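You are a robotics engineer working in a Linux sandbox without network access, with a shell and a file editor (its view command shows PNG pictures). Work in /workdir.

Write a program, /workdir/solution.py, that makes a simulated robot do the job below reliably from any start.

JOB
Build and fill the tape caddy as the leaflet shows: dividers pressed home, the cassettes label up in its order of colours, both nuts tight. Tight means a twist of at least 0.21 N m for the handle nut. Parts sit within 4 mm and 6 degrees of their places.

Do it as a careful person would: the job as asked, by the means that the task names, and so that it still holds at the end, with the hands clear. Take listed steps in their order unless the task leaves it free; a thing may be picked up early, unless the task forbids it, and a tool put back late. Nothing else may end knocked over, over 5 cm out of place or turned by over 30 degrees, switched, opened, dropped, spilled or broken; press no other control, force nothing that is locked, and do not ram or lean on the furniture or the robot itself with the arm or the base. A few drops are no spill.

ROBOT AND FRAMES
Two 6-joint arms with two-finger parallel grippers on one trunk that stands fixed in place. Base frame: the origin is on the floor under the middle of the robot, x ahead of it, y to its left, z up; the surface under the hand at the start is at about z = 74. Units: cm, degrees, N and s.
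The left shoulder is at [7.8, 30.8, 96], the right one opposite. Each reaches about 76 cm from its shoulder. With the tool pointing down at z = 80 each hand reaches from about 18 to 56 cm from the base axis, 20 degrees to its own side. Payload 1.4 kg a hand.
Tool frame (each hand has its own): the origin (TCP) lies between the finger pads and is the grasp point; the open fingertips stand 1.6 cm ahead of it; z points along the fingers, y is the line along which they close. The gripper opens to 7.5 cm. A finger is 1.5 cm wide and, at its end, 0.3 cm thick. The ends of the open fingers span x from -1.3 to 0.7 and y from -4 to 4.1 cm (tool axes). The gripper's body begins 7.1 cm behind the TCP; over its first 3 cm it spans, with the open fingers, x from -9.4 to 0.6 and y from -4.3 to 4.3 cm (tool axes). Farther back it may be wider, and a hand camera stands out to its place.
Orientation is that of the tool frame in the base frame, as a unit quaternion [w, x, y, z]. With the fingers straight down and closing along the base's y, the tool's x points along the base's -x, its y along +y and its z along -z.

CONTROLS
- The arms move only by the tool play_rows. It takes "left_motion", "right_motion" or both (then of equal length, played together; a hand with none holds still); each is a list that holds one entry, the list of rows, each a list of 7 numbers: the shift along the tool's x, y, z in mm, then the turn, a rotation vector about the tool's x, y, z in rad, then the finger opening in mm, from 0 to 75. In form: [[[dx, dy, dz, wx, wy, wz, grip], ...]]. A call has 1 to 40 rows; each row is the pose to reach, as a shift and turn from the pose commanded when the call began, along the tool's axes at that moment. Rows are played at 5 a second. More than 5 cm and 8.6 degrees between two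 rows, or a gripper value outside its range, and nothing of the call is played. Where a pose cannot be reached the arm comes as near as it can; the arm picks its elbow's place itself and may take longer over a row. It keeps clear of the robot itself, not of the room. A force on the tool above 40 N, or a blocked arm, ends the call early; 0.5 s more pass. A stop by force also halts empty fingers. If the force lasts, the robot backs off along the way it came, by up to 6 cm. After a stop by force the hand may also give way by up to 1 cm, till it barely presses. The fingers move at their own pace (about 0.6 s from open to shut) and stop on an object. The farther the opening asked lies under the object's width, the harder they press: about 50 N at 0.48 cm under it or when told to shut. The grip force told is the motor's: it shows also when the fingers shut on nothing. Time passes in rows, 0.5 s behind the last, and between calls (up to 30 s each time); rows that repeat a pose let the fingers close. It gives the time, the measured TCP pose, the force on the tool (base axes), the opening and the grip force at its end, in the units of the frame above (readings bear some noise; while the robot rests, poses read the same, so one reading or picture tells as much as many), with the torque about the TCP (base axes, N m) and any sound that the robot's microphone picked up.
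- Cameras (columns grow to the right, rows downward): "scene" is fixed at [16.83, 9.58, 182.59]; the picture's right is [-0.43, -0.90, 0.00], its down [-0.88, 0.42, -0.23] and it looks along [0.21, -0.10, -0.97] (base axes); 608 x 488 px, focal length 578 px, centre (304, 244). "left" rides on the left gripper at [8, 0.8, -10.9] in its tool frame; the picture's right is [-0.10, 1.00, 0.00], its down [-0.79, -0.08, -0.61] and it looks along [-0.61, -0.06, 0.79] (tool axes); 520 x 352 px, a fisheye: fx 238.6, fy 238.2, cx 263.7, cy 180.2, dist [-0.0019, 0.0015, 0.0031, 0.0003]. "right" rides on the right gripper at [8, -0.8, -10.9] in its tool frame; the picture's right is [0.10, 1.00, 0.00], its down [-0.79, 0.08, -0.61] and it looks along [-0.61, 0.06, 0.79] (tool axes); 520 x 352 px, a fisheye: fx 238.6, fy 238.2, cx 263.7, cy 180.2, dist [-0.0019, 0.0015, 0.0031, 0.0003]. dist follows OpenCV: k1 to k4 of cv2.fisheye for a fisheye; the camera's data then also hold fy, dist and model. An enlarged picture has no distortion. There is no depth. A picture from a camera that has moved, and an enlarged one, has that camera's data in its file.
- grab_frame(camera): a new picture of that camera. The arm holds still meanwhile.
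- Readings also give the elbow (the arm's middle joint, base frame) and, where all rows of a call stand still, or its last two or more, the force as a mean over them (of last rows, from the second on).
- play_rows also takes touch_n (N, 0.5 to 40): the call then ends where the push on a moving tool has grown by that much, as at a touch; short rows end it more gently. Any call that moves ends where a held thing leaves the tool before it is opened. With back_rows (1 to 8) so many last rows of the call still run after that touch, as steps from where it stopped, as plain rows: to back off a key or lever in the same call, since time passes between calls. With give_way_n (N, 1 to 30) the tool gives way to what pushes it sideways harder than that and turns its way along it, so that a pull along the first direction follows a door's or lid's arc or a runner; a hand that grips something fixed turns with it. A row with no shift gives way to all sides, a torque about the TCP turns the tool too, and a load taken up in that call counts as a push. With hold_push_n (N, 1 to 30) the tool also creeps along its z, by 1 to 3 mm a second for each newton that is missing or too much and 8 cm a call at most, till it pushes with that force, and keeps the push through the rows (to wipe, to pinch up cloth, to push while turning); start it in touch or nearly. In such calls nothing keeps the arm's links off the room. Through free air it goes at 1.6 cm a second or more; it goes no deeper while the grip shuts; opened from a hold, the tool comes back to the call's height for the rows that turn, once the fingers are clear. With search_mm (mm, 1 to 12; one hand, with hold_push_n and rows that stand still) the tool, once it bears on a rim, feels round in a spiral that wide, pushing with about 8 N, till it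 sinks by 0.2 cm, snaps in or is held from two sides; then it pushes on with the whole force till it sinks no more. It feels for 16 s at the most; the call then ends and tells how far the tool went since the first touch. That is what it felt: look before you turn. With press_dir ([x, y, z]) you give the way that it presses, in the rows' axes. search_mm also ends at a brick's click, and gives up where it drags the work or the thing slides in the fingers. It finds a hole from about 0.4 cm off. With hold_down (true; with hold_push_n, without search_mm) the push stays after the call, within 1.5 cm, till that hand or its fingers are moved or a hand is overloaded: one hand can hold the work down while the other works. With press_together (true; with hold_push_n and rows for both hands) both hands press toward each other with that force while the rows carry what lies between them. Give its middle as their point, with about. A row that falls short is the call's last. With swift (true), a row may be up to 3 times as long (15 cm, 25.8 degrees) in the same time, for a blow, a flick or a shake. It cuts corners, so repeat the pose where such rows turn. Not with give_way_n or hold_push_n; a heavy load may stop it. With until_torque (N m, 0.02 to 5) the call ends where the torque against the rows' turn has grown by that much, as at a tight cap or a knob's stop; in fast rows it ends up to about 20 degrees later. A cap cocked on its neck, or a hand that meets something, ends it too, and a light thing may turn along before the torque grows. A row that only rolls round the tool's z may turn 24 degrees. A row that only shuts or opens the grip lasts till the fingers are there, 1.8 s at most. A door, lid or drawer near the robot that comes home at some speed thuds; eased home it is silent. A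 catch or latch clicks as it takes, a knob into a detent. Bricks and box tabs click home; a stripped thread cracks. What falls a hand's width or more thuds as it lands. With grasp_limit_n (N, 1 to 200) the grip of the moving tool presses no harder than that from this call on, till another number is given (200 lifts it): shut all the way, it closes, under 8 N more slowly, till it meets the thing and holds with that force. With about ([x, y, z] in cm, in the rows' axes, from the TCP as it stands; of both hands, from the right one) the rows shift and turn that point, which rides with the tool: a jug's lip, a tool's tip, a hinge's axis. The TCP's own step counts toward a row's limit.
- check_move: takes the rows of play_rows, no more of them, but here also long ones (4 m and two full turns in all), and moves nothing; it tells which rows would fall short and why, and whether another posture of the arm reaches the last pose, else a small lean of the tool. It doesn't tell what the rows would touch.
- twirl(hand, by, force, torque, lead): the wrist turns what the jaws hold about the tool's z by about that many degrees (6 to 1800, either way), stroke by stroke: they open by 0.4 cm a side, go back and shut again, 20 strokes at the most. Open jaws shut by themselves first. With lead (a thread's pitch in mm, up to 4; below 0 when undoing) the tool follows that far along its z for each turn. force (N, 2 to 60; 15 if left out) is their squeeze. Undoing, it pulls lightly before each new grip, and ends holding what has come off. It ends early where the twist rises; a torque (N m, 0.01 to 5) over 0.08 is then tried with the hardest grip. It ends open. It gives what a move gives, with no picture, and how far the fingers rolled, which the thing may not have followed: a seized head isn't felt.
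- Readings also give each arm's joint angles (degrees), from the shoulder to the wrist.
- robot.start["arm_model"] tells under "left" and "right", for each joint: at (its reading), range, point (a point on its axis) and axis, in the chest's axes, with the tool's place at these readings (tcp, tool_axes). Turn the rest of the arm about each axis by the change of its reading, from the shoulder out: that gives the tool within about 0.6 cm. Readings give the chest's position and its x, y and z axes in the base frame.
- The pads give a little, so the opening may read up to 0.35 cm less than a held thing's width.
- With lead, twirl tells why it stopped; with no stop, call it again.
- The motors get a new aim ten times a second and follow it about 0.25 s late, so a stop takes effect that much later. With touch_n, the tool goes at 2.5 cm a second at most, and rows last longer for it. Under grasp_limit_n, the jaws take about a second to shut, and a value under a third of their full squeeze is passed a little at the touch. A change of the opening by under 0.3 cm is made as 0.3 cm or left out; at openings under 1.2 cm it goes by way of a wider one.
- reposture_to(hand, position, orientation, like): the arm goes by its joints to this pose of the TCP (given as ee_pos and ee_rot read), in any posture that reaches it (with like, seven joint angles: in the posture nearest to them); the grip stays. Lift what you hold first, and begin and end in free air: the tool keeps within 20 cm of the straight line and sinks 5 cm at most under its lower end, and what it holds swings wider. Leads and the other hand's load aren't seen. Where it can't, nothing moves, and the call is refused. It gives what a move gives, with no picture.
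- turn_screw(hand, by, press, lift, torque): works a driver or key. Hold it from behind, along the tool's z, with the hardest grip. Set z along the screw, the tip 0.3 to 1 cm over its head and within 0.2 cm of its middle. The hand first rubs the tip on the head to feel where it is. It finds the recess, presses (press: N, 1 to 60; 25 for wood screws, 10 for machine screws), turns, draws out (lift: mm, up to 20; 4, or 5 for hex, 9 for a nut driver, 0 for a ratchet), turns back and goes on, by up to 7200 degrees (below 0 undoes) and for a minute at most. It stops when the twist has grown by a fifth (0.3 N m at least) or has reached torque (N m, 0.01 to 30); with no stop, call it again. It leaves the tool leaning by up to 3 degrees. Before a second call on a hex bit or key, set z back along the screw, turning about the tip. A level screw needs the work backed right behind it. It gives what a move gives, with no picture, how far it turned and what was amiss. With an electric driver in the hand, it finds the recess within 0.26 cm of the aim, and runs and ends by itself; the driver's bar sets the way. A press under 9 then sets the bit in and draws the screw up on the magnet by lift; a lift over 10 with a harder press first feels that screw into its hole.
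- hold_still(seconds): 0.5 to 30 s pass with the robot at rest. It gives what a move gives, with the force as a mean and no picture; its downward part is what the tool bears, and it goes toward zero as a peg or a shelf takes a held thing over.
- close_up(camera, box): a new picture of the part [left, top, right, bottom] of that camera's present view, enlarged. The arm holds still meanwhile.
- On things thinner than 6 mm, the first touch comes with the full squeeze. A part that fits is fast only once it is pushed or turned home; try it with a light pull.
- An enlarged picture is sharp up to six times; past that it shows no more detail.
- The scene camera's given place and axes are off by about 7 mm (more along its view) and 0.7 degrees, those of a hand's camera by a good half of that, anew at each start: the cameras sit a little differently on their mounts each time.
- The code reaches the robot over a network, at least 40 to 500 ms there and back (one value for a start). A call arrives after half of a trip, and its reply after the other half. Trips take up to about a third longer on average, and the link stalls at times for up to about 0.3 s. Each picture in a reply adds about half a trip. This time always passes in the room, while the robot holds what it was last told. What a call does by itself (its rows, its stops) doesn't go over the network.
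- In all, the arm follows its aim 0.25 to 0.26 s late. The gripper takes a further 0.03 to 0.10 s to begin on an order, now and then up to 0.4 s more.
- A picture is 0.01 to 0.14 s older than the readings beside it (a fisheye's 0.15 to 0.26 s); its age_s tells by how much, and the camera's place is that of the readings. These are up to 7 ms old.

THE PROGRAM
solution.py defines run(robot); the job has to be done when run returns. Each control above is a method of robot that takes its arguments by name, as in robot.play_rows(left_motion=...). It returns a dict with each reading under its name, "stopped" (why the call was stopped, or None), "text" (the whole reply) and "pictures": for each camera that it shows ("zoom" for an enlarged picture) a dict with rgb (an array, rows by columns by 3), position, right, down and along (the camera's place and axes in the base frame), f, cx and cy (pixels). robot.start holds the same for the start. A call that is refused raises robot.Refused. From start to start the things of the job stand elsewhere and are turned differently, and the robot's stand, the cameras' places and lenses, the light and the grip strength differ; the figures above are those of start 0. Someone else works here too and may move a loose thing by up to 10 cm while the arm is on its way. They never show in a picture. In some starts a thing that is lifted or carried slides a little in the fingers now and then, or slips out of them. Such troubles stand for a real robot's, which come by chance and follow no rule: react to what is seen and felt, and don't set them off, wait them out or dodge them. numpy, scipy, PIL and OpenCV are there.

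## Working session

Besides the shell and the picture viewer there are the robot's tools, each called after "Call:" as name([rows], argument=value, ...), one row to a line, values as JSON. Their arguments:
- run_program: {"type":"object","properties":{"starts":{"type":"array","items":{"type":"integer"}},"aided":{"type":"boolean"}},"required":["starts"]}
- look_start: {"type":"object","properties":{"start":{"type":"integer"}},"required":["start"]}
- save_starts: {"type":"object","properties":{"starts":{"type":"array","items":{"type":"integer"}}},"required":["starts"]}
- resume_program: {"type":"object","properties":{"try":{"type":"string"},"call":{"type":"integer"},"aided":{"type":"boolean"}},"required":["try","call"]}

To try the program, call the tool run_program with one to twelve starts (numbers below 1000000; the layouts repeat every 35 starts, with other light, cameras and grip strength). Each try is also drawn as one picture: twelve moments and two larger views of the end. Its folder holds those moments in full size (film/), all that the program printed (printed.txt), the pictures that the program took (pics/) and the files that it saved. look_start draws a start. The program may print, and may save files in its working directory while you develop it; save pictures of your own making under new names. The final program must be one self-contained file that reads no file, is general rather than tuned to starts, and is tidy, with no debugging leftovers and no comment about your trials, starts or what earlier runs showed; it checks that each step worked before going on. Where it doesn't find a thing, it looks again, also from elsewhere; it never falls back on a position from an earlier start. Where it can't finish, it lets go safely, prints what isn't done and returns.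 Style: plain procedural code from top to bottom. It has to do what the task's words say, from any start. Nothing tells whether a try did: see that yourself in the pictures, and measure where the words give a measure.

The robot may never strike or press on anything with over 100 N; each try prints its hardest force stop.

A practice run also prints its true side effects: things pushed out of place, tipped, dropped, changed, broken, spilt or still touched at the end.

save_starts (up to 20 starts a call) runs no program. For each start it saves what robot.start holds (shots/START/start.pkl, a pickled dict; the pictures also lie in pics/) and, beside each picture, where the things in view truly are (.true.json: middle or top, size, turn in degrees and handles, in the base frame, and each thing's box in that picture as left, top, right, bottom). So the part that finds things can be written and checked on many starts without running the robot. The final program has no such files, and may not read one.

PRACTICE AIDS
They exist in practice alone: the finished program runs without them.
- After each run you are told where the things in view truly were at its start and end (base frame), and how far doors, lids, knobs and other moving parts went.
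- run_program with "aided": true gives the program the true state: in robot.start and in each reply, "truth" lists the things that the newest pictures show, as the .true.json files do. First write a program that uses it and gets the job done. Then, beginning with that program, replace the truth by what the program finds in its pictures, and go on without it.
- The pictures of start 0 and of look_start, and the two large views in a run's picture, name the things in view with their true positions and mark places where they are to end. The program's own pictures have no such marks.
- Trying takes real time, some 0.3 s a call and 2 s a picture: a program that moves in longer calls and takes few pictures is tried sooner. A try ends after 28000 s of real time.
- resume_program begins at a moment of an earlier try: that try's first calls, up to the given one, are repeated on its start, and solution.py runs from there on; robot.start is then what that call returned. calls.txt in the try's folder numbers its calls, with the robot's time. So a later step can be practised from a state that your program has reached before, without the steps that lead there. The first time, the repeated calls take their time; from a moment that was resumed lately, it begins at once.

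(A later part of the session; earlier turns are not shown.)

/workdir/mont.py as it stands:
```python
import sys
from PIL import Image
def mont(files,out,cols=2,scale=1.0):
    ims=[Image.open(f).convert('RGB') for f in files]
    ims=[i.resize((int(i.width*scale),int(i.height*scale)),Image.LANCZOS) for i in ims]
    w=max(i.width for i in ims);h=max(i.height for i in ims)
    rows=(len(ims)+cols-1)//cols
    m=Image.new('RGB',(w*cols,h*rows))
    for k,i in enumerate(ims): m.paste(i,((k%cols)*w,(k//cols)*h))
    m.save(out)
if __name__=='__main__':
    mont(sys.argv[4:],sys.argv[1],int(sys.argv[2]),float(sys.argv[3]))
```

```bash
cd /workdir && wc -l src/*.py | tail -30 && cat src/find.py
```

```text
    67 src/exp0.py
    41 src/exp1.py
    32 src/exp10.py
    18 src/exp11.py
     9 src/exp12.py
    23 src/exp13.py
    14 src/exp14.py
    31 src/exp2.py
    25 src/exp3.py
    18 src/exp4.py
     5 src/exp5.py
     8 src/exp6.py
    15 src/exp7.py
    17 src/exp8.py
    35 src/exp9.py
   261 src/find.py
   222 src/fit.py
    29 src/goal.py
   202 src/job.py
   166 src/kin.py
   295 src/look.py
   314 src/move.py
   149 src/parts.py
   215 src/plan.py
    97 src/screw.py
   110 src/shapes.py
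   154 src/state.py
   203 src/survey.py
   126 src/track.py
  3518 total


# ---------------------------------------------------------------- finding things

# Colours against the table's own: log(red / green), log(blue / green) and log(green), each with its spread.
TONE = dict(table=((0, 0, -0.15), (0.09, 0.075, 0.75)), pale=((0.45, -0.28, 0.18), (0.09, 0.13, 0.36)),
            brown=((0.53, -0.16, -0.5), (0.14, 0.13, 0.42)), shade=((0.47, -0.28, -0.75), (0.2, 0.2, 0.85)),
            brass=((0.55, -1.05, -0.1), (0.25, 0.55, 0.8)), white=((0.28, 0.0, 0.3), (0.09, 0.1, 0.55)),
            cap=((-0.1, 0.5, -0.5), (0.25, 0.22, 0.8)), green=((-0.27, -0.5, 0.0), (0.22, 0.22, 0.7)),
            red=((1.25, -0.1, -0.7), (0.4, 0.2, 0.8)), blue=((-0.1, 0.5, -0.25), (0.22, 0.2, 0.7)),
            yellow=((0.37, -1.0, 0.35), (0.12, 0.5, 0.6)), purple=((0.58, 0.58, -0.5), (0.22, 0.25, 0.7)),
            orange=((0.77, -0.68, 0.0), (0.18, 0.3, 0.6)), black=((0.28, 0.0, -0.8), (0.13, 0.13, 0.5)))
TONE.update(dict.fromkeys(("tray", "sticker", "steel"), ((0.28, 0.0, -0.2), (0.14, 0.14, 1.3))),
            gleam=((0.35, -0.12, 0.6), (0.12, 0.25, 0.35)))
# The colours of a thing's top and those of its sides.
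LOOKS = dict(base=("brown", "shade"), divider=("pale", "shade"), handle=("pale", "shade"), upright=("brown", "shade"),
             nut=("brass gleam", "brass"), bottle=("cap", "white"), leaflet=("white", "white"))
LEVEL, ASKEW = 0.03, 6.0


def pixel_grid(pic, step):
    h, w = pic["rgb"].shape[:2]
    return np.stack(np.meshgrid(np.arange(0.0, w, step), np.arange(0.0, h, step)), -1)


def on_plane(pic, uv, z):
    """Where the rays of pixels meet the level plane at height z; far away for those that never do."""
    C = where(pic["camera"] + " camera")
    d = rays(pic, uv) @ C[:3, :3].T
    return C[:3, 3] + d * ((z - C[2, 3]) / np.minimum(d[..., 2], -1e-3))[..., None]


def tones(pic):
    """The picture's colours against the table's, which takes out the camera's brightness and colour cast."""
    if "tones" not in pic:
        rgb, P = smooth(pic, 0.8)[::4, ::4], on_plane(pic, pixel_grid(pic, 4), TABLE)
        r, g, b = np.moveaxis(rgb, -1, 0)
        table = (np.abs(P[..., 0] - 52) < 30) & (np.abs(P[..., 1]) < 55) & (g > 1.15 * r) & (b > r) & (g > 50)
        if table.mean() > 0.12 or pic["camera"] + " tint" not in ROOM:
            ROOM[pic["camera"] + " tint"] = np.median(rgb[table], 0) if table.any() else np.array(PAINT["table"])
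        L = np.log((smooth(pic, 0.8) + 6) / (ROOM[pic["camera"] + " tint"] + 6)).astype(np.float32)
        pic["tones"] = np.stack([L[..., 0] - L[..., 1], L[..., 2] - L[..., 1], L[..., 1]], -1)
    return pic["tones"]


def likeness(tone, paint):
    """From 1 for the paint's own colour down to 0."""
    centre, spread = np.array(TONE[paint], np.float32)
    return 1 / (1 + np.sum(((tone - centre) / spread) ** 2, -1) ** 3 / 3)


def map_table(pic):
    """Widen the known outline of the table by what this picture shows of it."""
    bare = (likeness(tones(pic), "table") > 0.6) & (tones(pic)[..., 2] > -0.5)
    bare = cv2.morphologyEx(bare.astype(np.uint8), cv2.MORPH_OPEN, np.ones((7, 7)))[::3, ::3] > 0
    P = on_plane(pic, pixel_grid(pic, 3)[bare], TABLE)[:, :2]
    P = np.vstack([P[(np.abs(P[:, 0] - 62) < 48) & (np.abs(P[:, 1]) < 80)], ROOM.get("outline", np.zeros((0, 2)))])
    if len(P) > 20:
        outer = ConvexHull(P)
        ROOM["outline"], ROOM["sides"] = P[outer.vertices], outer.equations


def table_margin(P):
    """How far inside the table's outline points lie, and in front of or beside the leaflet."""
    margin = -(P[..., :2] @ ROOM["sides"][:, :2].T + ROOM["sides"][:, 2]).max(-1)
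    if "leaflet" in THING:
        T = where("leaflet")
        back, aside = np.moveaxis((P[..., :2] - T[:2, 3]) @ unit(T[:2, :2].T).T, -1, 0)
        margin = np.minimum(margin, np.maximum(-7.5 - back, np.abs(aside) - 22))
    return margin


def evidence(pic, kind, colour):
    """Three maps. For a thing's top and for its sides: up to 1 where a pixel has their colour and nothing known
    explains it, down to -1 where it shows something else that is known. The third has the distance to that."""
    tone, grid, solids = tones(pic), pixel_grid(pic, 4), surroundings(pic)
    depth, index = (v.reshape(grid.shape[:2]) for v in cast(0 * UP, rays(pic, grid).reshape(-1, 3), solids)[:2])
    paints = np.array([s["paint"] if s["paint"] in TONE else "" for _, s in solids] + ["table"])[index]
    beyond = (index < 0) & (table_margin(on_plane(pic, grid, TABLE + 1)) < -3)
    off = ~in_view(pic, grid, -2) | beyond & (kind != "leaflet")

    def enlarge(cells, grow):
        cells = cv2.dilate(cells.astype(np.float32), np.ones((grow, grow)))
        return cv2.resize(cells, tone.shape[1::-1], interpolation=cv2.INTER_NEAREST)

    def like(names):
        return np.max([likeness(tone, paint) for paint in names.split()], 0)

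    known = like("table")
    for paint in set(paints.flat) - {"", "table"}:
        known = np.maximum(known, like(paint + " shade" * (paint in ("pale", "brown"))) * enlarge(paints == paint, 4))
    if kind in LOOKS:
        top, side = map(like, LOOKS[kind])
    else:
        top = like(" ".join(COLOURS[:6]) if kind == "rack" else colour)
        top = side = np.maximum(top, 0.45 * (1 - known) * (1 - like("pale brown")))
    blank = enlarge(off | (paints == ""), 2) > 0
    maps = [np.where(blank, 0, own - known - 0.2 * (1 - own) * (1 - known))
            for own in (top, np.maximum(side, 0.8 * top))] + [enlarge(np.minimum(depth, 999), 2)]
    return np.pad(np.stack(maps, -1), ((1, 1), (1, 1), (0, 0))).astype(np.float32)


@lru_cache(None)
def skin(kind):
    """Points on a thing's surface, each with its normal times the area it stands for."""
    solids = dict(bottle=part_shape("bottle")[::2], rack=part_shape("rack")[:1] + [
        box(RACK_SLOTS[3], [21.5, 10.9, 6.9], "mixed")]).get(kind, part_shape(kind, "mixed")[:1])
    points, normals = [], []
    for s in solids:
        half = s["half"]
        cell = np.sqrt(half @ np.roll(half, 1) * 8 / 150)
        for i in range(3):
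            counts = np.where(np.arange(3) == i, 1, np.clip(np.round(2 * half / cell), 2, 26)).astype(int)
            P = np.stack(np.meshgrid(*[(np.arange(n) + 0.5) / n * 2 - 1 for n in counts]), -1).reshape(-1, 3)
            for sign in (-1, 1):
                P[:, i] = sign
                Q, N = P.copy(), np.tile(sign * np.eye(3)[i] * 4 * half.prod() / half[i] / len(P), (len(P), 1))
                if s["kind"] == "cone":
                    Q[:, :2] = unit(P[:, :2]) * np.abs(P[:, :2]).max(1, keepdims=True)
                    N = 0.8 * (N if i == 2 else Q * [1, 1, 0] * np.linalg.norm(N[0]))
                points.append(apply(s["T"], Q * half))
                normals.append(N)
    return np.vstack(points), np.vstack(normals)


def stances(kind):
    """The ways a thing may be found resting on the table, one for each that looks different."""
    if kind == "base":
        return [shift(TABLE * UP)]
    if kind == "leaflet":
        return [pose(rot([0, 30 * DEG, 0]), (TABLE + 13.15) * UP)]
    turns = dict(divider=[(0, 90, 0), (0, 0, 0), (90, 0, 0)], upright=[(0, 0, 0), (0, 90, 0), (90, 0, 0)],
                 cassette=[(0, 90, 0), (0, 0, 0), (90, 0, 0)], handle=[(0, 0, 0), (90, 0, 0)],
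                 bottle=[(0, 0, 0), (90, 0, 0)], nut=[(0, 0, 0), (90, 0, 0)]).get(kind, [(0, 0, 0)])
    turns = [rot(np.radians(turn)) for turn in turns]
    return [pose(R, UP * (TABLE + np.abs(R[2]) @ SIZE[kind] / 2)) for R in turns]


def explained(pic, maps, kind, T):
    """For poses of a thing: the area of the picture that it would explain there, and all that it covers."""
    points, normals = skin(kind)
    top = points[:, 2] > 2.3 if kind == "bottle" else T[:, 2, :3] @ unit(normals).T > 0.45
    T = inv(where(pic["camera"] + " camera")) @ T
    turn = np.swapaxes(T[:, :3, :3], 1, 2)
    P = points @ turn + T[:, None, :3, 3]
    dist, values = np.linalg.norm(P, axis=-1), pick_pixels(maps, project(pic, P) + 1)
    area = np.maximum(-np.sum(P * (normals @ turn), -1), 0) / dist
    return np.sum(area * (dist < values[..., 2] + 0.5) * np.where(top, values[..., 0], values[..., 1]), 1), area.sum(1)


def relief(near):
    """A function that lets poses of a part come down on the known things round a point."""
    steps = np.arange(-30, 30, 0.3)
    sky = np.stack([*np.meshgrid(near[0] + steps, near[1] + steps), np.full((200, 200), TABLE + 20)], -1).reshape(-1, 3)
    solids = [pair for name, thing in THING.items() if name != "leaflet" and PARENT[name] not in HANDS
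              for pair in spread_out(thing["shape"], where(name))]
    heights = np.maximum(20 - cast(sky, np.tile(-UP, (len(sky), 1)), solids)[0], 0).reshape(200, 200)
    heights = cv2.erode(heights.astype(np.float32), np.ones((2, 2)))

    def come_down(kind, T):
        P = place_balls(T, part_balls(kind))[..., :3]
        return up((TABLE + pick_pixels(heights, (P[..., :2] - near[:2] + 30) / 0.3) - P[..., 2]).max(1)) @ T

    return come_down


def climb(pic, maps, kind, T, come_down=None):
    """Improve a guess by trial, on its level or else lying anyhow. Gives the area explained, its share and the pose."""
    size = np.abs(skin(kind)[0]).max()
    for width in np.geomspace(1, 0.1, 16 if come_down else 7):
        d = width * RANDOM.standard_normal((70, 6)) * np.repeat([0.25 * size ** 0.8, 0.5 / size ** 0.4], 3)
        d *= [1, 1, 0, bool(come_down), bool(come_down), 1]
        d[0] = 0
        tries = pose(Rotation.from_rotvec(d[:, 3:]).as_matrix() @ T[:3, :3], T[:3, 3] + d[:, :3])
        tries = come_down(kind, tries) if come_down else tries
        gain, area = explained(pic, maps, kind, tries)
        T = tries[np.argmax(gain)]
    return gain.max(), gain.max() / area[np.argmax(gain)], T


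def guesses(pic, kind, colour=None, near=None, reach=np.inf, count=4, fallen=False):
    """The poses at which a thing of this kind best explains what is unexplained in a picture, best first, each with
    the degrees by which it may lean. A fallen thing may also lie anyhow on others or stand in a slot."""
    maps, found = evidence(pic, kind, colour), []
    seeds = np.argwhere(cv2.blur(maps[1:-1, 1:-1, 0], (3, 3)) > 0.55)[:, ::-1].astype(float)
    size = np.abs(skin(kind)[0]).max()
    for stance in stances(kind) + [None] * fallen:
        if stance is None:
            top = TABLE + RANDOM.uniform(1, 10, len(seeds))
        else:
            top = stance[2, 3] if kind == "leaflet" else apply(stance, skin(kind)[0])[:, 2].max()
        P = on_plane(pic, seeds, top)
        P = P[(table_margin(P) > -2) & (np.linalg.norm(P[:, :2] - (0 if near is None else near[:2]), axis=1) < reach)]
        if len(P) < 4:
            continue
        P = P[np.unique(np.round(P[:, :2] / min(size / 4, 2.0)), axis=0, return_index=True)[1]]
        P = P[RANDOM.integers(len(P), size=6000 if stance is None else min(60 * len(P), 2400))] * [1, 1, 0]
        T, come_down = shift(P) @ spin(RANDOM.uniform(-1, 1, len(P)) * (0.8 if kind == "leaflet" else np.pi)), None
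        if stance is None:
            leans = Rotation.from_rotvec(RANDOM.normal(0, 0.3, (len(P), 3)) * RANDOM.random((len(P), 1))).as_matrix()
            come_down = relief(near)
            T = come_down(kind, T @ pose(leans, 0 * UP) @ pose(np.array(stances(kind))[RANDOM.integers(
                len(stances(kind)), size=len(P)), :3, :3], 0 * UP))
        else:
            T = T @ stance
        score = explained(pic, maps, kind, T)[0]
        for k in range(count + 4 * (stance is None)):
            if score.max() > 0:
                best, apart = T[np.argmax(score)], (0.15 if stance is None and k < 4 else 0.8) * size
                score[np.linalg.norm(T[:, :2, 3] - best[:2, 3], axis=1) < apart] = 0
                gain, share, best = climb(pic, maps, kind, best, come_down)
                found.append((0.88 * gain, share, best, ASKEW) if stance is None else (gain, share, best, LEVEL))
    if fallen and kind == "cassette":
        slots = [where("rack") @ shift(slot) for slot in RACK_SLOTS]
        slots += [where("base") @ shift([MIDDLE + PITCH * (k - 3), 0, SEAT[kind]]) for k in range(7)]
        for T, gain, area in zip(slots, *explained(pic, maps, kind, np.array(slots))):
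            found.append((1.5 * gain, 4 * gain / area, T, ASKEW / 3))
    found = [guess for guess in found if guess[1] > (0.15 if fallen else 0.3) and table_margin(guess[2][:3, 3]) > -0.5]
    found.sort(key=lambda guess: -guess[0])
    log("guesses", kind, [(round(float(g), 1), round(float(q), 2), T[:3, 3].round(1).tolist(), lean) for g, q, T, lean in found[:4]])
    return [guess[2:] for guess in found]


def suppose(pic, name, T, lean):
    """Enter a thing at a pose that was guessed from a picture."""
    add_thing(name, T, level_cov(T, 8.0, 25, 1.0 if name == "leaflet" else lean))
    camera, size = pic["camera"] + " camera", THING[name]["shape"][0]["reach"]
    sight = unit(relative(name, camera)[0][:3, 3])
    noise = variances(0.15 + 0.05 * size, 2 + 12 / size + lean)
    noise[:3, :3] += 9.0 * np.outer(sight, sight)
    tie(name, camera, noise)


def find_in(pic, name):
    """Look for a thing in a picture and check each guess in an enlarged one. Tells whether it was found."""
    kind, fallen, tried = kind_of(name), name in LAST_SEEN, []
    least = dict(base=0.45, rack=0.45, leaflet=0.45, bottle=0.58).get(kind, 0.62 if fallen else 0.7)
    found = guesses(pic, kind, name, LAST_SEEN[name], 24, fallen=True) if fallen else []
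    for T, lean in found + guesses(pic, kind, name):
        if len(tried) == 4 or any(np.linalg.norm(T[:2, 3] - p) < 2.5 for p in tried):
            continue
        tried.append(T[:2, 3])
        suppose(pic, name, T, lean)
        corners, size = corners_of(name), THING.pop(name)["shape"][0]["reach"]
        close = snapshot(pic["camera"], corners, 25 if fallen else 10)
        options = guesses(close, kind, name, T[:3, 3], size + 2, 1, fallen)[:5 if fallen else 2]
        options += [(G @ (FLIP if kind == "nut" else spin(np.pi)), lean) for G, lean in options
                    if kind == "base" or kind == "nut" and fallen]
        marks = []
        for G, lean in options:
            suppose(close, name, G, lean)
            fit = fit_thing(close, name)
            marks.append(fit["share"] * min(fit["count"] / 25, 1) - 0.01 * lean - 0.02 * len(marks) * (kind != "base"))
        log("marks", name, np.array(marks))
        if marks and max(marks) > least:
            suppose(close, name, *options[np.argmax(marks)])
            believe(fit_thing(close, name))
            read_ends(close, name)
            return True
        THING.pop(name, None)
    return False
```

```bash
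cd /workdir && cat src/survey.py && cat t84.py && cat dev.py
```

```text
# ---------------------------------------------------------------- the survey

DIVIDERS = ["divider %d" % k for k in range(1, 7)]
UPRIGHTS, NUTS = ["upright 1", "upright 2"], ["nut 1", "nut 2"]
LOOSE = ["leaflet", "base", "rack", "handle", "bottle"] + UPRIGHTS + DIVIDERS + NUTS


def find_missing(camera, names):
    """Look for those of the things whose place is unknown. Tells whether all are known now."""
    if any(name not in THING for name in names):
        pic, failed = snapshot(camera), set()
        map_table(pic)
        for name in names:
            if name not in THING and name.split()[0] not in failed and not find_in(pic, name):
                failed.add(name.split()[0])
        keep(pic, list(THING))
    return all(name in THING for name in names)


def step_aside(hand):
    """Swing an arm to where it hides least of the table from the scene camera."""
    x, y = np.meshgrid(np.arange(27, 70, 3.0), np.arange(-50, 52, 3.0))
    P = np.column_stack([x.ravel(), y.ravel(), np.full(x.size, TABLE + 1)])
    eye, now = where("scene camera")[:3, 3], ARM[hand]["joints"]
    q = np.radians(RANDOM.uniform([-125, -35, 85, 60, 90, 0], [-20, 15, 130, 80, 90, 0], (60, 6)))
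    swing_out = PARK + np.multiply.outer(np.linspace(0.1, 1, 10), q - PARK)
    q = q[(posture_gap(hand, swing_out, obstacles()).min(0) > 2.5) & (tool_at(hand, q)[:, 2, 2] < -0.8)]
    cost = travel(now, q) / 3000
    for k, posture in enumerate(q):
        ARM[hand]["joints"] = posture
        cost[k] += np.mean(cast(eye, unit(P - eye), arm_solids(hand))[1] >= 0)
    ARM[hand]["joints"] = now
    return any(go(hand, posture) for posture in q[np.argsort(cost)[:3]])


def nearer_hand(point):
    return HANDS[int(point[1] < 0)]


def unlike(sights):
    """A cost for lines of sight that are near earlier ones."""
    return lambda sight: sum(3 * np.exp(-np.sum((sight - earlier) ** 2, 1) / 0.3) for earlier in sights)


def sight_line(hand, point):
    return unit(point - where(hand + " camera")[:3, 3])


def view_from_above(hand, point, sights):
    patch = point + np.array([(x, y, 0) for x in (-7, 0, 7) for y in (-7, 0, 7)])
    there = take_view(hand, patch, (26, 36), liking=unlike(sights), hidden=list(THING), slopes=(40, 88))
    sights.append(sight_line(hand, point))
    return there


def confirm(name, camera):
    """Look at a part that was just found from another side too, and drop the find if it doesn't hold."""
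    sights = [sight_line(camera, where(name)[:3, 3])]
    for hand in sorted(HANDS, key=lambda hand: hand != nearer_hand(where(name)[:3, 3])):
        if not ARM[hand]["held"] and take_view(hand, corners_of(name), (20, 32), liking=unlike(sights), hidden=[name]):
            verdict = look(hand, [name], border=40, ends=True)[name]
            log("confirm", name, verdict)
            if verdict is False:
                del THING[name]
            if verdict is not None:
                break
    return name in THING


def search(names):
    """Look for things with every camera, from more and more places; for a lost part, first where it was last
    seen. Tells whether all were found."""
    before, near, sights = ROOM["unsure"], LAST_SEEN.get(names[0]), []
    ROOM["unsure"] = max(before, 11.0)
    spots = [np.array([x, y, TABLE]) for x in (58, 34) for y in (0, 25, -25, 45, -45)]
    if near is None:
        spots = [None] + spots[:3] + [None] + spots[3:] + [None] + spots[::-1]
    else:
        spots.sort(key=lambda spot: np.linalg.norm(spot - near))
        spots = [near, near, None] * 2 + spots + [near] * 3
    for k, spot in enumerate(spots):
        if all(name in THING for name in names):
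            break
        if spot is None:
            camera = "scene"
            for hand in HANDS * (k > 2):
                step_aside(hand)
        else:
            camera = nearer_hand(spot) if k % 2 == 0 or abs(spot[1]) > 15 else other(nearer_hand(spot))
            camera = other(camera) if ARM[camera]["held"] else camera
            if not view_from_above(camera, spot, sights if spot is near else []):
                continue
        if find_missing(camera, names) and near is not None:
            confirm(names[0], camera)
    ROOM["unsure"] = before
    return all(name in THING for name in names)


def relocate(name):
    """Find the base or the rack, with all that rides on it, wherever it was pushed to."""
    old, extra, sights, ROOM["unsure"] = VALUE[name], slack(name, 2.0, 8), [], 17.0
    steps = [(shift([x, y, 0]), a * DEG) for x in range(-8, 9, 4) for y in range(-8, 9, 4) for a in (-20, 0, 20)]
    for k, camera in enumerate(("scene", "scene") + HANDS * 2):
        for hand in HANDS * (k == 1):
            step_aside(hand)
        if camera in HANDS and not view_from_above(camera, old[:3, 3] * [1, 1, 0] + TABLE * UP, sights):
            continue
        pic, fits = snapshot(camera, corners_of(name), 200 if camera in HANDS else 65), []
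        for step, angle in steps:
            VALUE[name] = step @ about(old[:3, 3], angle) @ old
            fits.append((fit_thing(pic, name, extra), VALUE[name]))
        marks = [fit["share"] * min(fit["count"] / 60, 1) for fit, _ in fits]
        log("RELOCATE", name, camera, np.sort(marks)[::-1][:12])
        if max(marks) > 0.62:
            fit, VALUE[name] = fits[np.argmax(marks)]
            loosen(name, extra)
            believe(fit)
            keep(pic, [name])
            ROOM["unsure"] = 0.0
            ROOM["moved"].discard(name)
            return
        VALUE[name] = old
    raise LookupError("the %s is nowhere to be seen" % name)


def calibrate(hand):
    """Learn an arm's true geometry by looking at the base from several sides."""
    pics, sights, good = [], [], 0
    for _ in range(9):
        if good == 5 or not take_view(hand, corners_of("base"), (32, 42) if good < 2 else (24, 36),
                                      liking=unlike(sights), hidden=["base"]):
            continue
        sights.append(sight_line(hand, where("base")[:3, 3]))
        pics.append(snapshot(hand))
        fit = fit_thing(pics[-1], "base")
        if fit["share"] < 0.6:
            wider = [fit_thing(pics[-1], "base", variances(cm, 2 * cm)) for cm in (1.0, 2.5)]
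            fit = max(fit, *wider, key=lambda f: f["share"])
        log("calibrate", hand, fit["share"], fit["count"], fit["surprise"], fit["change"] * [1, 1, 1, 57, 57, 57])
        if fit["share"] > 0.5:
            believe(fit)
            good += 1
            if good == 3:
                find_missing(hand, LOOSE)
        keep(pics[-1], ["base"])
    return bool(pics) and calibrate_mount(hand, pics) and good >= 3


def read_colours(pic, spots, hidden):
    """The colours at seven groups of points, each colour once, or None if the picture leaves doubt."""
    P = apply(inv(where(pic["camera"] + " camera")), spots)
    uv, dist = project(pic, P), np.linalg.norm(P, axis=-1)
    depth = cast(0 * UP, unit(P).reshape(-1, 3), surroundings(pic, [hidden]))[0].reshape(dist.shape)
    seen, tone = in_view(pic, uv, 3) & (depth > dist - 0.5), pick_pixels(tones(pic), uv)
    if seen.sum(1).min() < 3:
        return None
    distance = np.array([[np.median(np.linalg.norm((t[s] - TONE[c][0]) / TONE[c][1] * [1, 1, 0.5], axis=1))
                          for c in COLOURS] for t, s in zip(tone, seen)])
    order = linear_sum_assignment(distance)[1]
    log("colours", hidden, [COLOURS[k] for k in order], distance[range(7), order], np.sort(distance)[:, 1])
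    sure = (distance.argmin(1) == order).all() and distance[range(7), order].max() < 2.5
    return [COLOURS[k] for k in order] if sure else None


def colours_on(name, spots):
    """Read a row of colours on a thing, with the scene camera or else from nearer."""
    for camera in ("scene", "left", "right", "left", "right", "left"):
        flat = apply(where(name), spots.reshape(-1, 3))
        if camera in HANDS and not take_view(camera, flat[::5], (22, 42), hidden=[name],
                                             slopes=(20, 60) if name == "leaflet" else (55, 88)):
            continue
        pic = snapshot(camera, flat, 25)
        found = track(pic, name) and read_colours(pic, apply(where(name), spots), name)
        keep(pic, [name])
        if found:
            return found
    return None


def survey():
    """Find all things, calibrate both arms and read the colours. Gives the leaflet's order, or None."""
    ROOM.update(lens=LINK["robot"].start["pictures"]["scene"], unsure=11.0)
    map_table(adopt(ROOM["lens"], "scene"))
    for hand in HANDS:
        step_aside(hand)
    find_missing("scene", LOOSE)
    if not search(["leaflet", "base"]):
        return None
    for hand in HANDS:
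        if not calibrate(hand) and not calibrate(hand):
            return None
    search(LOOSE)
    patch = np.array([(x, side * y, 0) for x in (-0.3, 0, 0.3) for y in (3.8, 4.3, 4.8) for side in (-1, 1)])
    drawn = np.array([[MIDDLE + PITCH * (k - 3), 0, 0] + patch for k in range(7)])
    order = colours_on("leaflet", PANEL + 0.518 * drawn[..., [2, 0, 1]] * [1, -1, 1])
    racked = "rack" in THING and colours_on("rack", np.array([slot + 3.45 * UP + patch for slot in RACK_SLOTS]))
    for colour, slot in zip(racked or (), RACK_SLOTS):
        add_thing(colour, shift(slot), variances([0.1, 0.15, 0.03], [0.1, 1.0, 0.7]), "rack")
        THING[colour]["oriented"], THING["rack"]["shape"] = 0.7, THING["rack"]["shape"][:1]
    ROOM["unsure"] = 0.0
    return order if racked else None
# finder benchmark on saved start pictures; close-ups are resampled from the same picture
exec(open('dev.py').read())
class Fake:
    def __init__(s,start): s.start=start; s.n=0
    def grab_frame(s,camera): return dict(pictures={camera:s.start['pictures'][camera]})
    def close_up(s,camera,box):
        s.n+=1; p=s.start['pictures'][camera]; h,w=p['rgb'].shape[:2]; l,t,r,b=box; k=min(w/(r-l),w/(b-t))
        rgb=cv2.resize(np.ascontiguousarray(p['rgb'][t:b,l:r]),None,fx=k,fy=k,interpolation=cv2.INTER_CUBIC)
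        return dict(pictures=dict(zoom=dict(p,rgb=rgb,f=p['f']*k,cx=(p['cx']-l)*k,cy=(p['cy']-t)*k)))
def log(*w):
    if os.environ.get('V'): print(*w)
def begin(s):
    st=shot(s)
    for d in (VALUE,BLOCK,PARENT,THING,LAST_SEEN): d.clear()
    FILTER['cov']=np.zeros((0,0)); [ROOM.pop(k) for k in list(ROOM) if k in('outline','sides') or 'tint' in k]
    LINK['robot']=Fake(st); start_filter(st); ROOM['lens']=st['pictures']['scene']; pic=adopt(ROOM['lens'],'scene'); map_table(pic); return pic
if __name__=='__main__':
  for s in map(int,sys.argv[1:]):
    pic=begin(s); t0=time.time(); find_missing('scene',LOOSE)
    bad=[]
    y=[t for t in truth_of(s) if t['name']=='yellow cassette']
    if y and 'rack' in THING and 'base' in THING:
        b=[t for t in truth_of(s) if t['name']=='caddy base'][0]
        bad=(where('rack')[:2,3]-where('base')[:2,3]-np.subtract(y[0]['centre'],b['centre'])[:2]).round(1)
    print(s,'zooms',LINK['robot'].n,'missing',[n for n in LOOSE if n not in THING],'rack off',bad,'t%.0f'%(time.time()-t0),flush=True)
    im=draw(pic); cv2.putText(im,str(s),(5,25),0,0.9,(255,0,255),2); cv2.imwrite(f'v/f{s}.jpg',im)
import sys,pickle,json,os,time
MODS='kin state cam shapes parts track look find move plan goal survey act fit screw drag job'.split()+os.environ.get('MORE','').split()
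for _m in MODS:
    exec(compile(open(f'/workdir/src/{_m}.py').read(),f'/workdir/src/{_m}.py','exec'))
np.set_printoptions(precision=3,suppress=True,linewidth=200)
def shot(s): return pickle.load(open(f'/workdir/shots/{s}/start.pkl','rb'))
def bgr(pic,scale=1): return cv2.resize(np.ascontiguousarray(pic['rgb'][...,::-1]),None,fx=scale,fy=scale,interpolation=cv2.INTER_CUBIC if scale>=1 else cv2.INTER_AREA)
def dots(im,uv,scale=1,col=(0,0,255),r=14):
    for u in uv: cv2.circle(im,(int(((u[0]+.5)*scale-.5)*16),int(((u[1]+.5)*scale-.5)*16)),r,col,-1,cv2.LINE_AA,4)
    return im
def draw(pic,names=None,scale=1,im=None,col=(0,0,255),step=7.0):
    if im is None: im=bgr(pic,scale)
    for n in names or THING:
        T=relative(pic['camera']+' camera',n)[0]
        m=edge_samples(pic,T,THING[n]['shape'],surroundings(pic,[n]),step)
        dots(im,project(pic,apply(T,m['X'])),scale,col)
    return im
def sheet(ims,out,cols=4):
    h=max(i.shape[0] for i in ims); w=max(i.shape[1] for i in ims)
    ims=[np.pad(i,((0,h-i.shape[0]),(0,w-i.shape[1]),(0,0))) for i in ims]
    while len(ims)%cols: ims.append(ims[0]*0)
    cv2.imwrite(out,np.vstack([np.hstack(ims[i:i+cols]) for i in range(0,len(ims),cols)]))
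def truth_of(s):
    out=[]
    for c in ('scene','right','left'):
        for t in json.load(open(f'/workdir/shots/{s}/pics/000_{c}.true.json'))['things']:
            if not any(t['centre']==o['centre'] for o in out): out.append(t)
    return out
exec(open('/workdir/src/devtruth.py').read())
def load_state(path='/workdir/v/state0.pkl'):
    for d,s in zip((VALUE,BLOCK,PARENT,THING,FILTER,ARM),pickle.load(open(path,'rb'))): d.clear(); d.update(s)
def sync(l):
    for h in HANDS: note_joints(h,inverse(h,read_pose(l['r'],h))[0]); ARM[h]['gap']=l['r'][h+'_finger_gap']
    return adopt(l['pic'],l['cam'])
def all_points(pic,T,shape,step=12.0):
    P=[]
    for Ts,s in spread_out(shape,T):
        if s['edges']:
            for p,t in outline(s,inv(Ts)[:3,3],step*np.linalg.norm(Ts[:3,3])/pic['f']): P.append(apply(Ts,p))
    return np.vstack(P)
def fit_geometry(views,g,names,rounds=(10,8,6,5,4,3,3),sd=0.3):
    from scipy.spatial import cKDTree
    for reach in rounds:
        H=np.eye(len(names))/sd**2; b=np.zeros(len(names)); store=[]; allm=[]
        for v in views:
            pic,T=v['pic'],v['T']; make=lambda g:part_shape(v['kind'],v['colour'],g)
            m=edge_samples(pic,T,make(g),v['others'],12.0)
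            if len(m['X'])<6: store.append(None); continue
            found,trust,J=edge_offsets(pic,T,m,reach)
            P=apply(T,m['X']); K=[]
            for n in names:
                Q=all_points(pic,T,make({**g,n:g[n]+1e-3})); d,i=cKDTree(Q).query(P)
                k=np.sum((project(pic,Q[i])-project(pic,P))*m['across'],1)/1e-3; k[d>0.02]=0; K.append(k)
            K=np.array(K).T
            w=trust/(1+(found/(0.4*reach))**2)**2/3
            pr=np.linalg.inv(v['cov'])
            A=J.T@(J*w[:,None])+pr; Bm=J.T@(K*w[:,None]); a=J.T@(w*found)-pr@offset(v['T0'],T)
            H+=K.T@(K*w[:,None])-Bm.T@np.linalg.solve(A,Bm); b+=K.T@(w*found)-Bm.T@np.linalg.solve(A,a)
            store.append((A,Bm,a)); allm.append(found[trust>0.3])
        d=np.linalg.solve(H,b)
        for n,x in zip(names,d): g[n]+=x
        for v,s in zip(views,store):
            if s is not None: v['T']=moved(v['T'],np.linalg.solve(s[0],s[2]-s[1]@d))
    print('mad %.2f'%np.median(np.abs(np.concatenate(allm))),' '.join('%s=%.3f(%.3f)'%(n,g[n],s) for n,s in zip(names,np.sqrt(np.diag(np.linalg.inv(H))))))
    return g
def view_of(pic,n):
    T,H,cov=relative(pic['camera']+' camera',n)
    return dict(pic=pic,T=T,T0=T,cov=cov+variances(0.01,0.03),others=surroundings(pic,[n]),kind=THING[n]['kind'],colour=THING[n]['colour'],name=n)
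def survey(s,run='012'):
    d=pickle.load(open(f'/workdir/runs/{run}_start{s}/survey.pkl','rb')); THING.clear(); start_filter(d['start']); return d['pics']
def enter(l):
    for h in HANDS: note_joints(h,l['joints'][h])
    return l['pic']

def log(*w): print(*[('%.3g'%x if isinstance(x,float) else x) for x in w])
def fake_zoom(pics):
    def snap(camera,points=None,border=8):
        if points is None: return pics[0]
        P=apply(inv(where(camera+' camera')),points)
        inside=[p for p in pics[1:] if in_view(p,project(p,P),1).all()]
        return dict(inside[0] if inside else pics[0])
    return snap
STATE=lambda:(VALUE,BLOCK,PARENT,THING,FILTER,ARM,ROOM,LAST_SEEN)
def restore(path):
    for d,s in zip(STATE(),pickle.load(open(path,'rb'))): d.clear(); d.update(s)
def load_pic(path):
    j=json.load(open(path[:-4]+'.json')); j['rgb']=cv2.imread(path)[...,::-1].copy(); return j
```

```bash
cd /workdir && ls shots/45/pics && python mont.py v/m.jpg 3 0.9 shots/45/pics/000_scene.png shots/45/pics/000_left.png shots/45/pics/000_right.png shots/53/pics/000_scene.png shots/39/pics/000_scene.png shots/36/pics/000_scene.png; cat src/cam.py
```

```text
000_left.json
000_left.png
000_left.true.json
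000_right.json
000_right.png
000_right.true.json
000_scene.json
000_scene.png
000_scene.true.json


# ---------------------------------------------------------------- cameras

def camera_pose(pic):
    u, _, vt = np.linalg.svd(np.column_stack([pic["right"], pic["down"], pic["along"]]))
    return pose(u @ vt, pic["position"])


def project(pic, P):
    """Pixels of points given in the camera's frame."""
    centre = np.array([pic["cx"], pic["cy"]]) - 0.5
    if "dist" not in pic:
        return centre + pic["f"] * P[..., :2] / np.maximum(P[..., 2:], 1e-3)
    r = np.hypot(P[..., 0], P[..., 1]) + 1e-9
    a = np.arctan2(r, P[..., 2])
    k = pic["dist"]
    s = a * (1 + a ** 2 * (k[0] + a ** 2 * (k[1] + a ** 2 * (k[2] + a ** 2 * k[3])))) / r
    return centre + P[..., :2] * s[..., None] * [pic["f"], pic["fy"]]


def rays(pic, uv):
    """Unit directions, in the camera's frame, of pixels."""
    x, y = (uv[..., 0] + 0.5 - pic["cx"]) / pic["f"], (uv[..., 1] + 0.5 - pic["cy"]) / pic.get("fy", pic["f"])
    if "dist" not in pic:
        return unit(np.stack([x, y, np.ones_like(x)], -1))
    r = np.hypot(x, y) + 1e-9
    a, k = r, pic["dist"]
    for _ in range(4):
        a = r / (1 + a ** 2 * (k[0] + a ** 2 * (k[1] + a ** 2 * (k[2] + a ** 2 * k[3]))))
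    return np.stack([np.sin(a) * x / r, np.sin(a) * y / r, np.cos(a)], -1)


def in_view(pic, uv, border):
    h, w = pic["rgb"].shape[:2]
    ok = (uv[..., 0] > border) & (uv[..., 0] < w - 1 - border) & (uv[..., 1] > border) & (uv[..., 1] < h - 1 - border)
    if "dist" in pic:
        ok &= np.hypot(uv[..., 0] - pic["cx"], uv[..., 1] - pic["cy"]) < 250 - border
    return ok


def smooth(pic, sigma):
    key = "blur %.1f" % sigma
    if key not in pic:
        pic[key] = cv2.GaussianBlur(pic["rgb"].astype(np.float32), (0, 0), sigma)
    return pic[key]


def pick_pixels(image, uv):
    """The image's values at pixel places of any leading shape."""
    flat = np.asarray(uv, np.float32).reshape(-1, 2)
    grid = np.pad(flat, ((0, 512 - len(flat) % 512), (0, 0))).reshape(-1, 512, 2)
    values = cv2.remap(image, grid, None, cv2.INTER_LINEAR, borderMode=cv2.BORDER_REPLICATE)
    return values.reshape((-1,) + image.shape[2:])[:len(flat)].reshape(uv.shape[:-1] + image.shape[2:])
```

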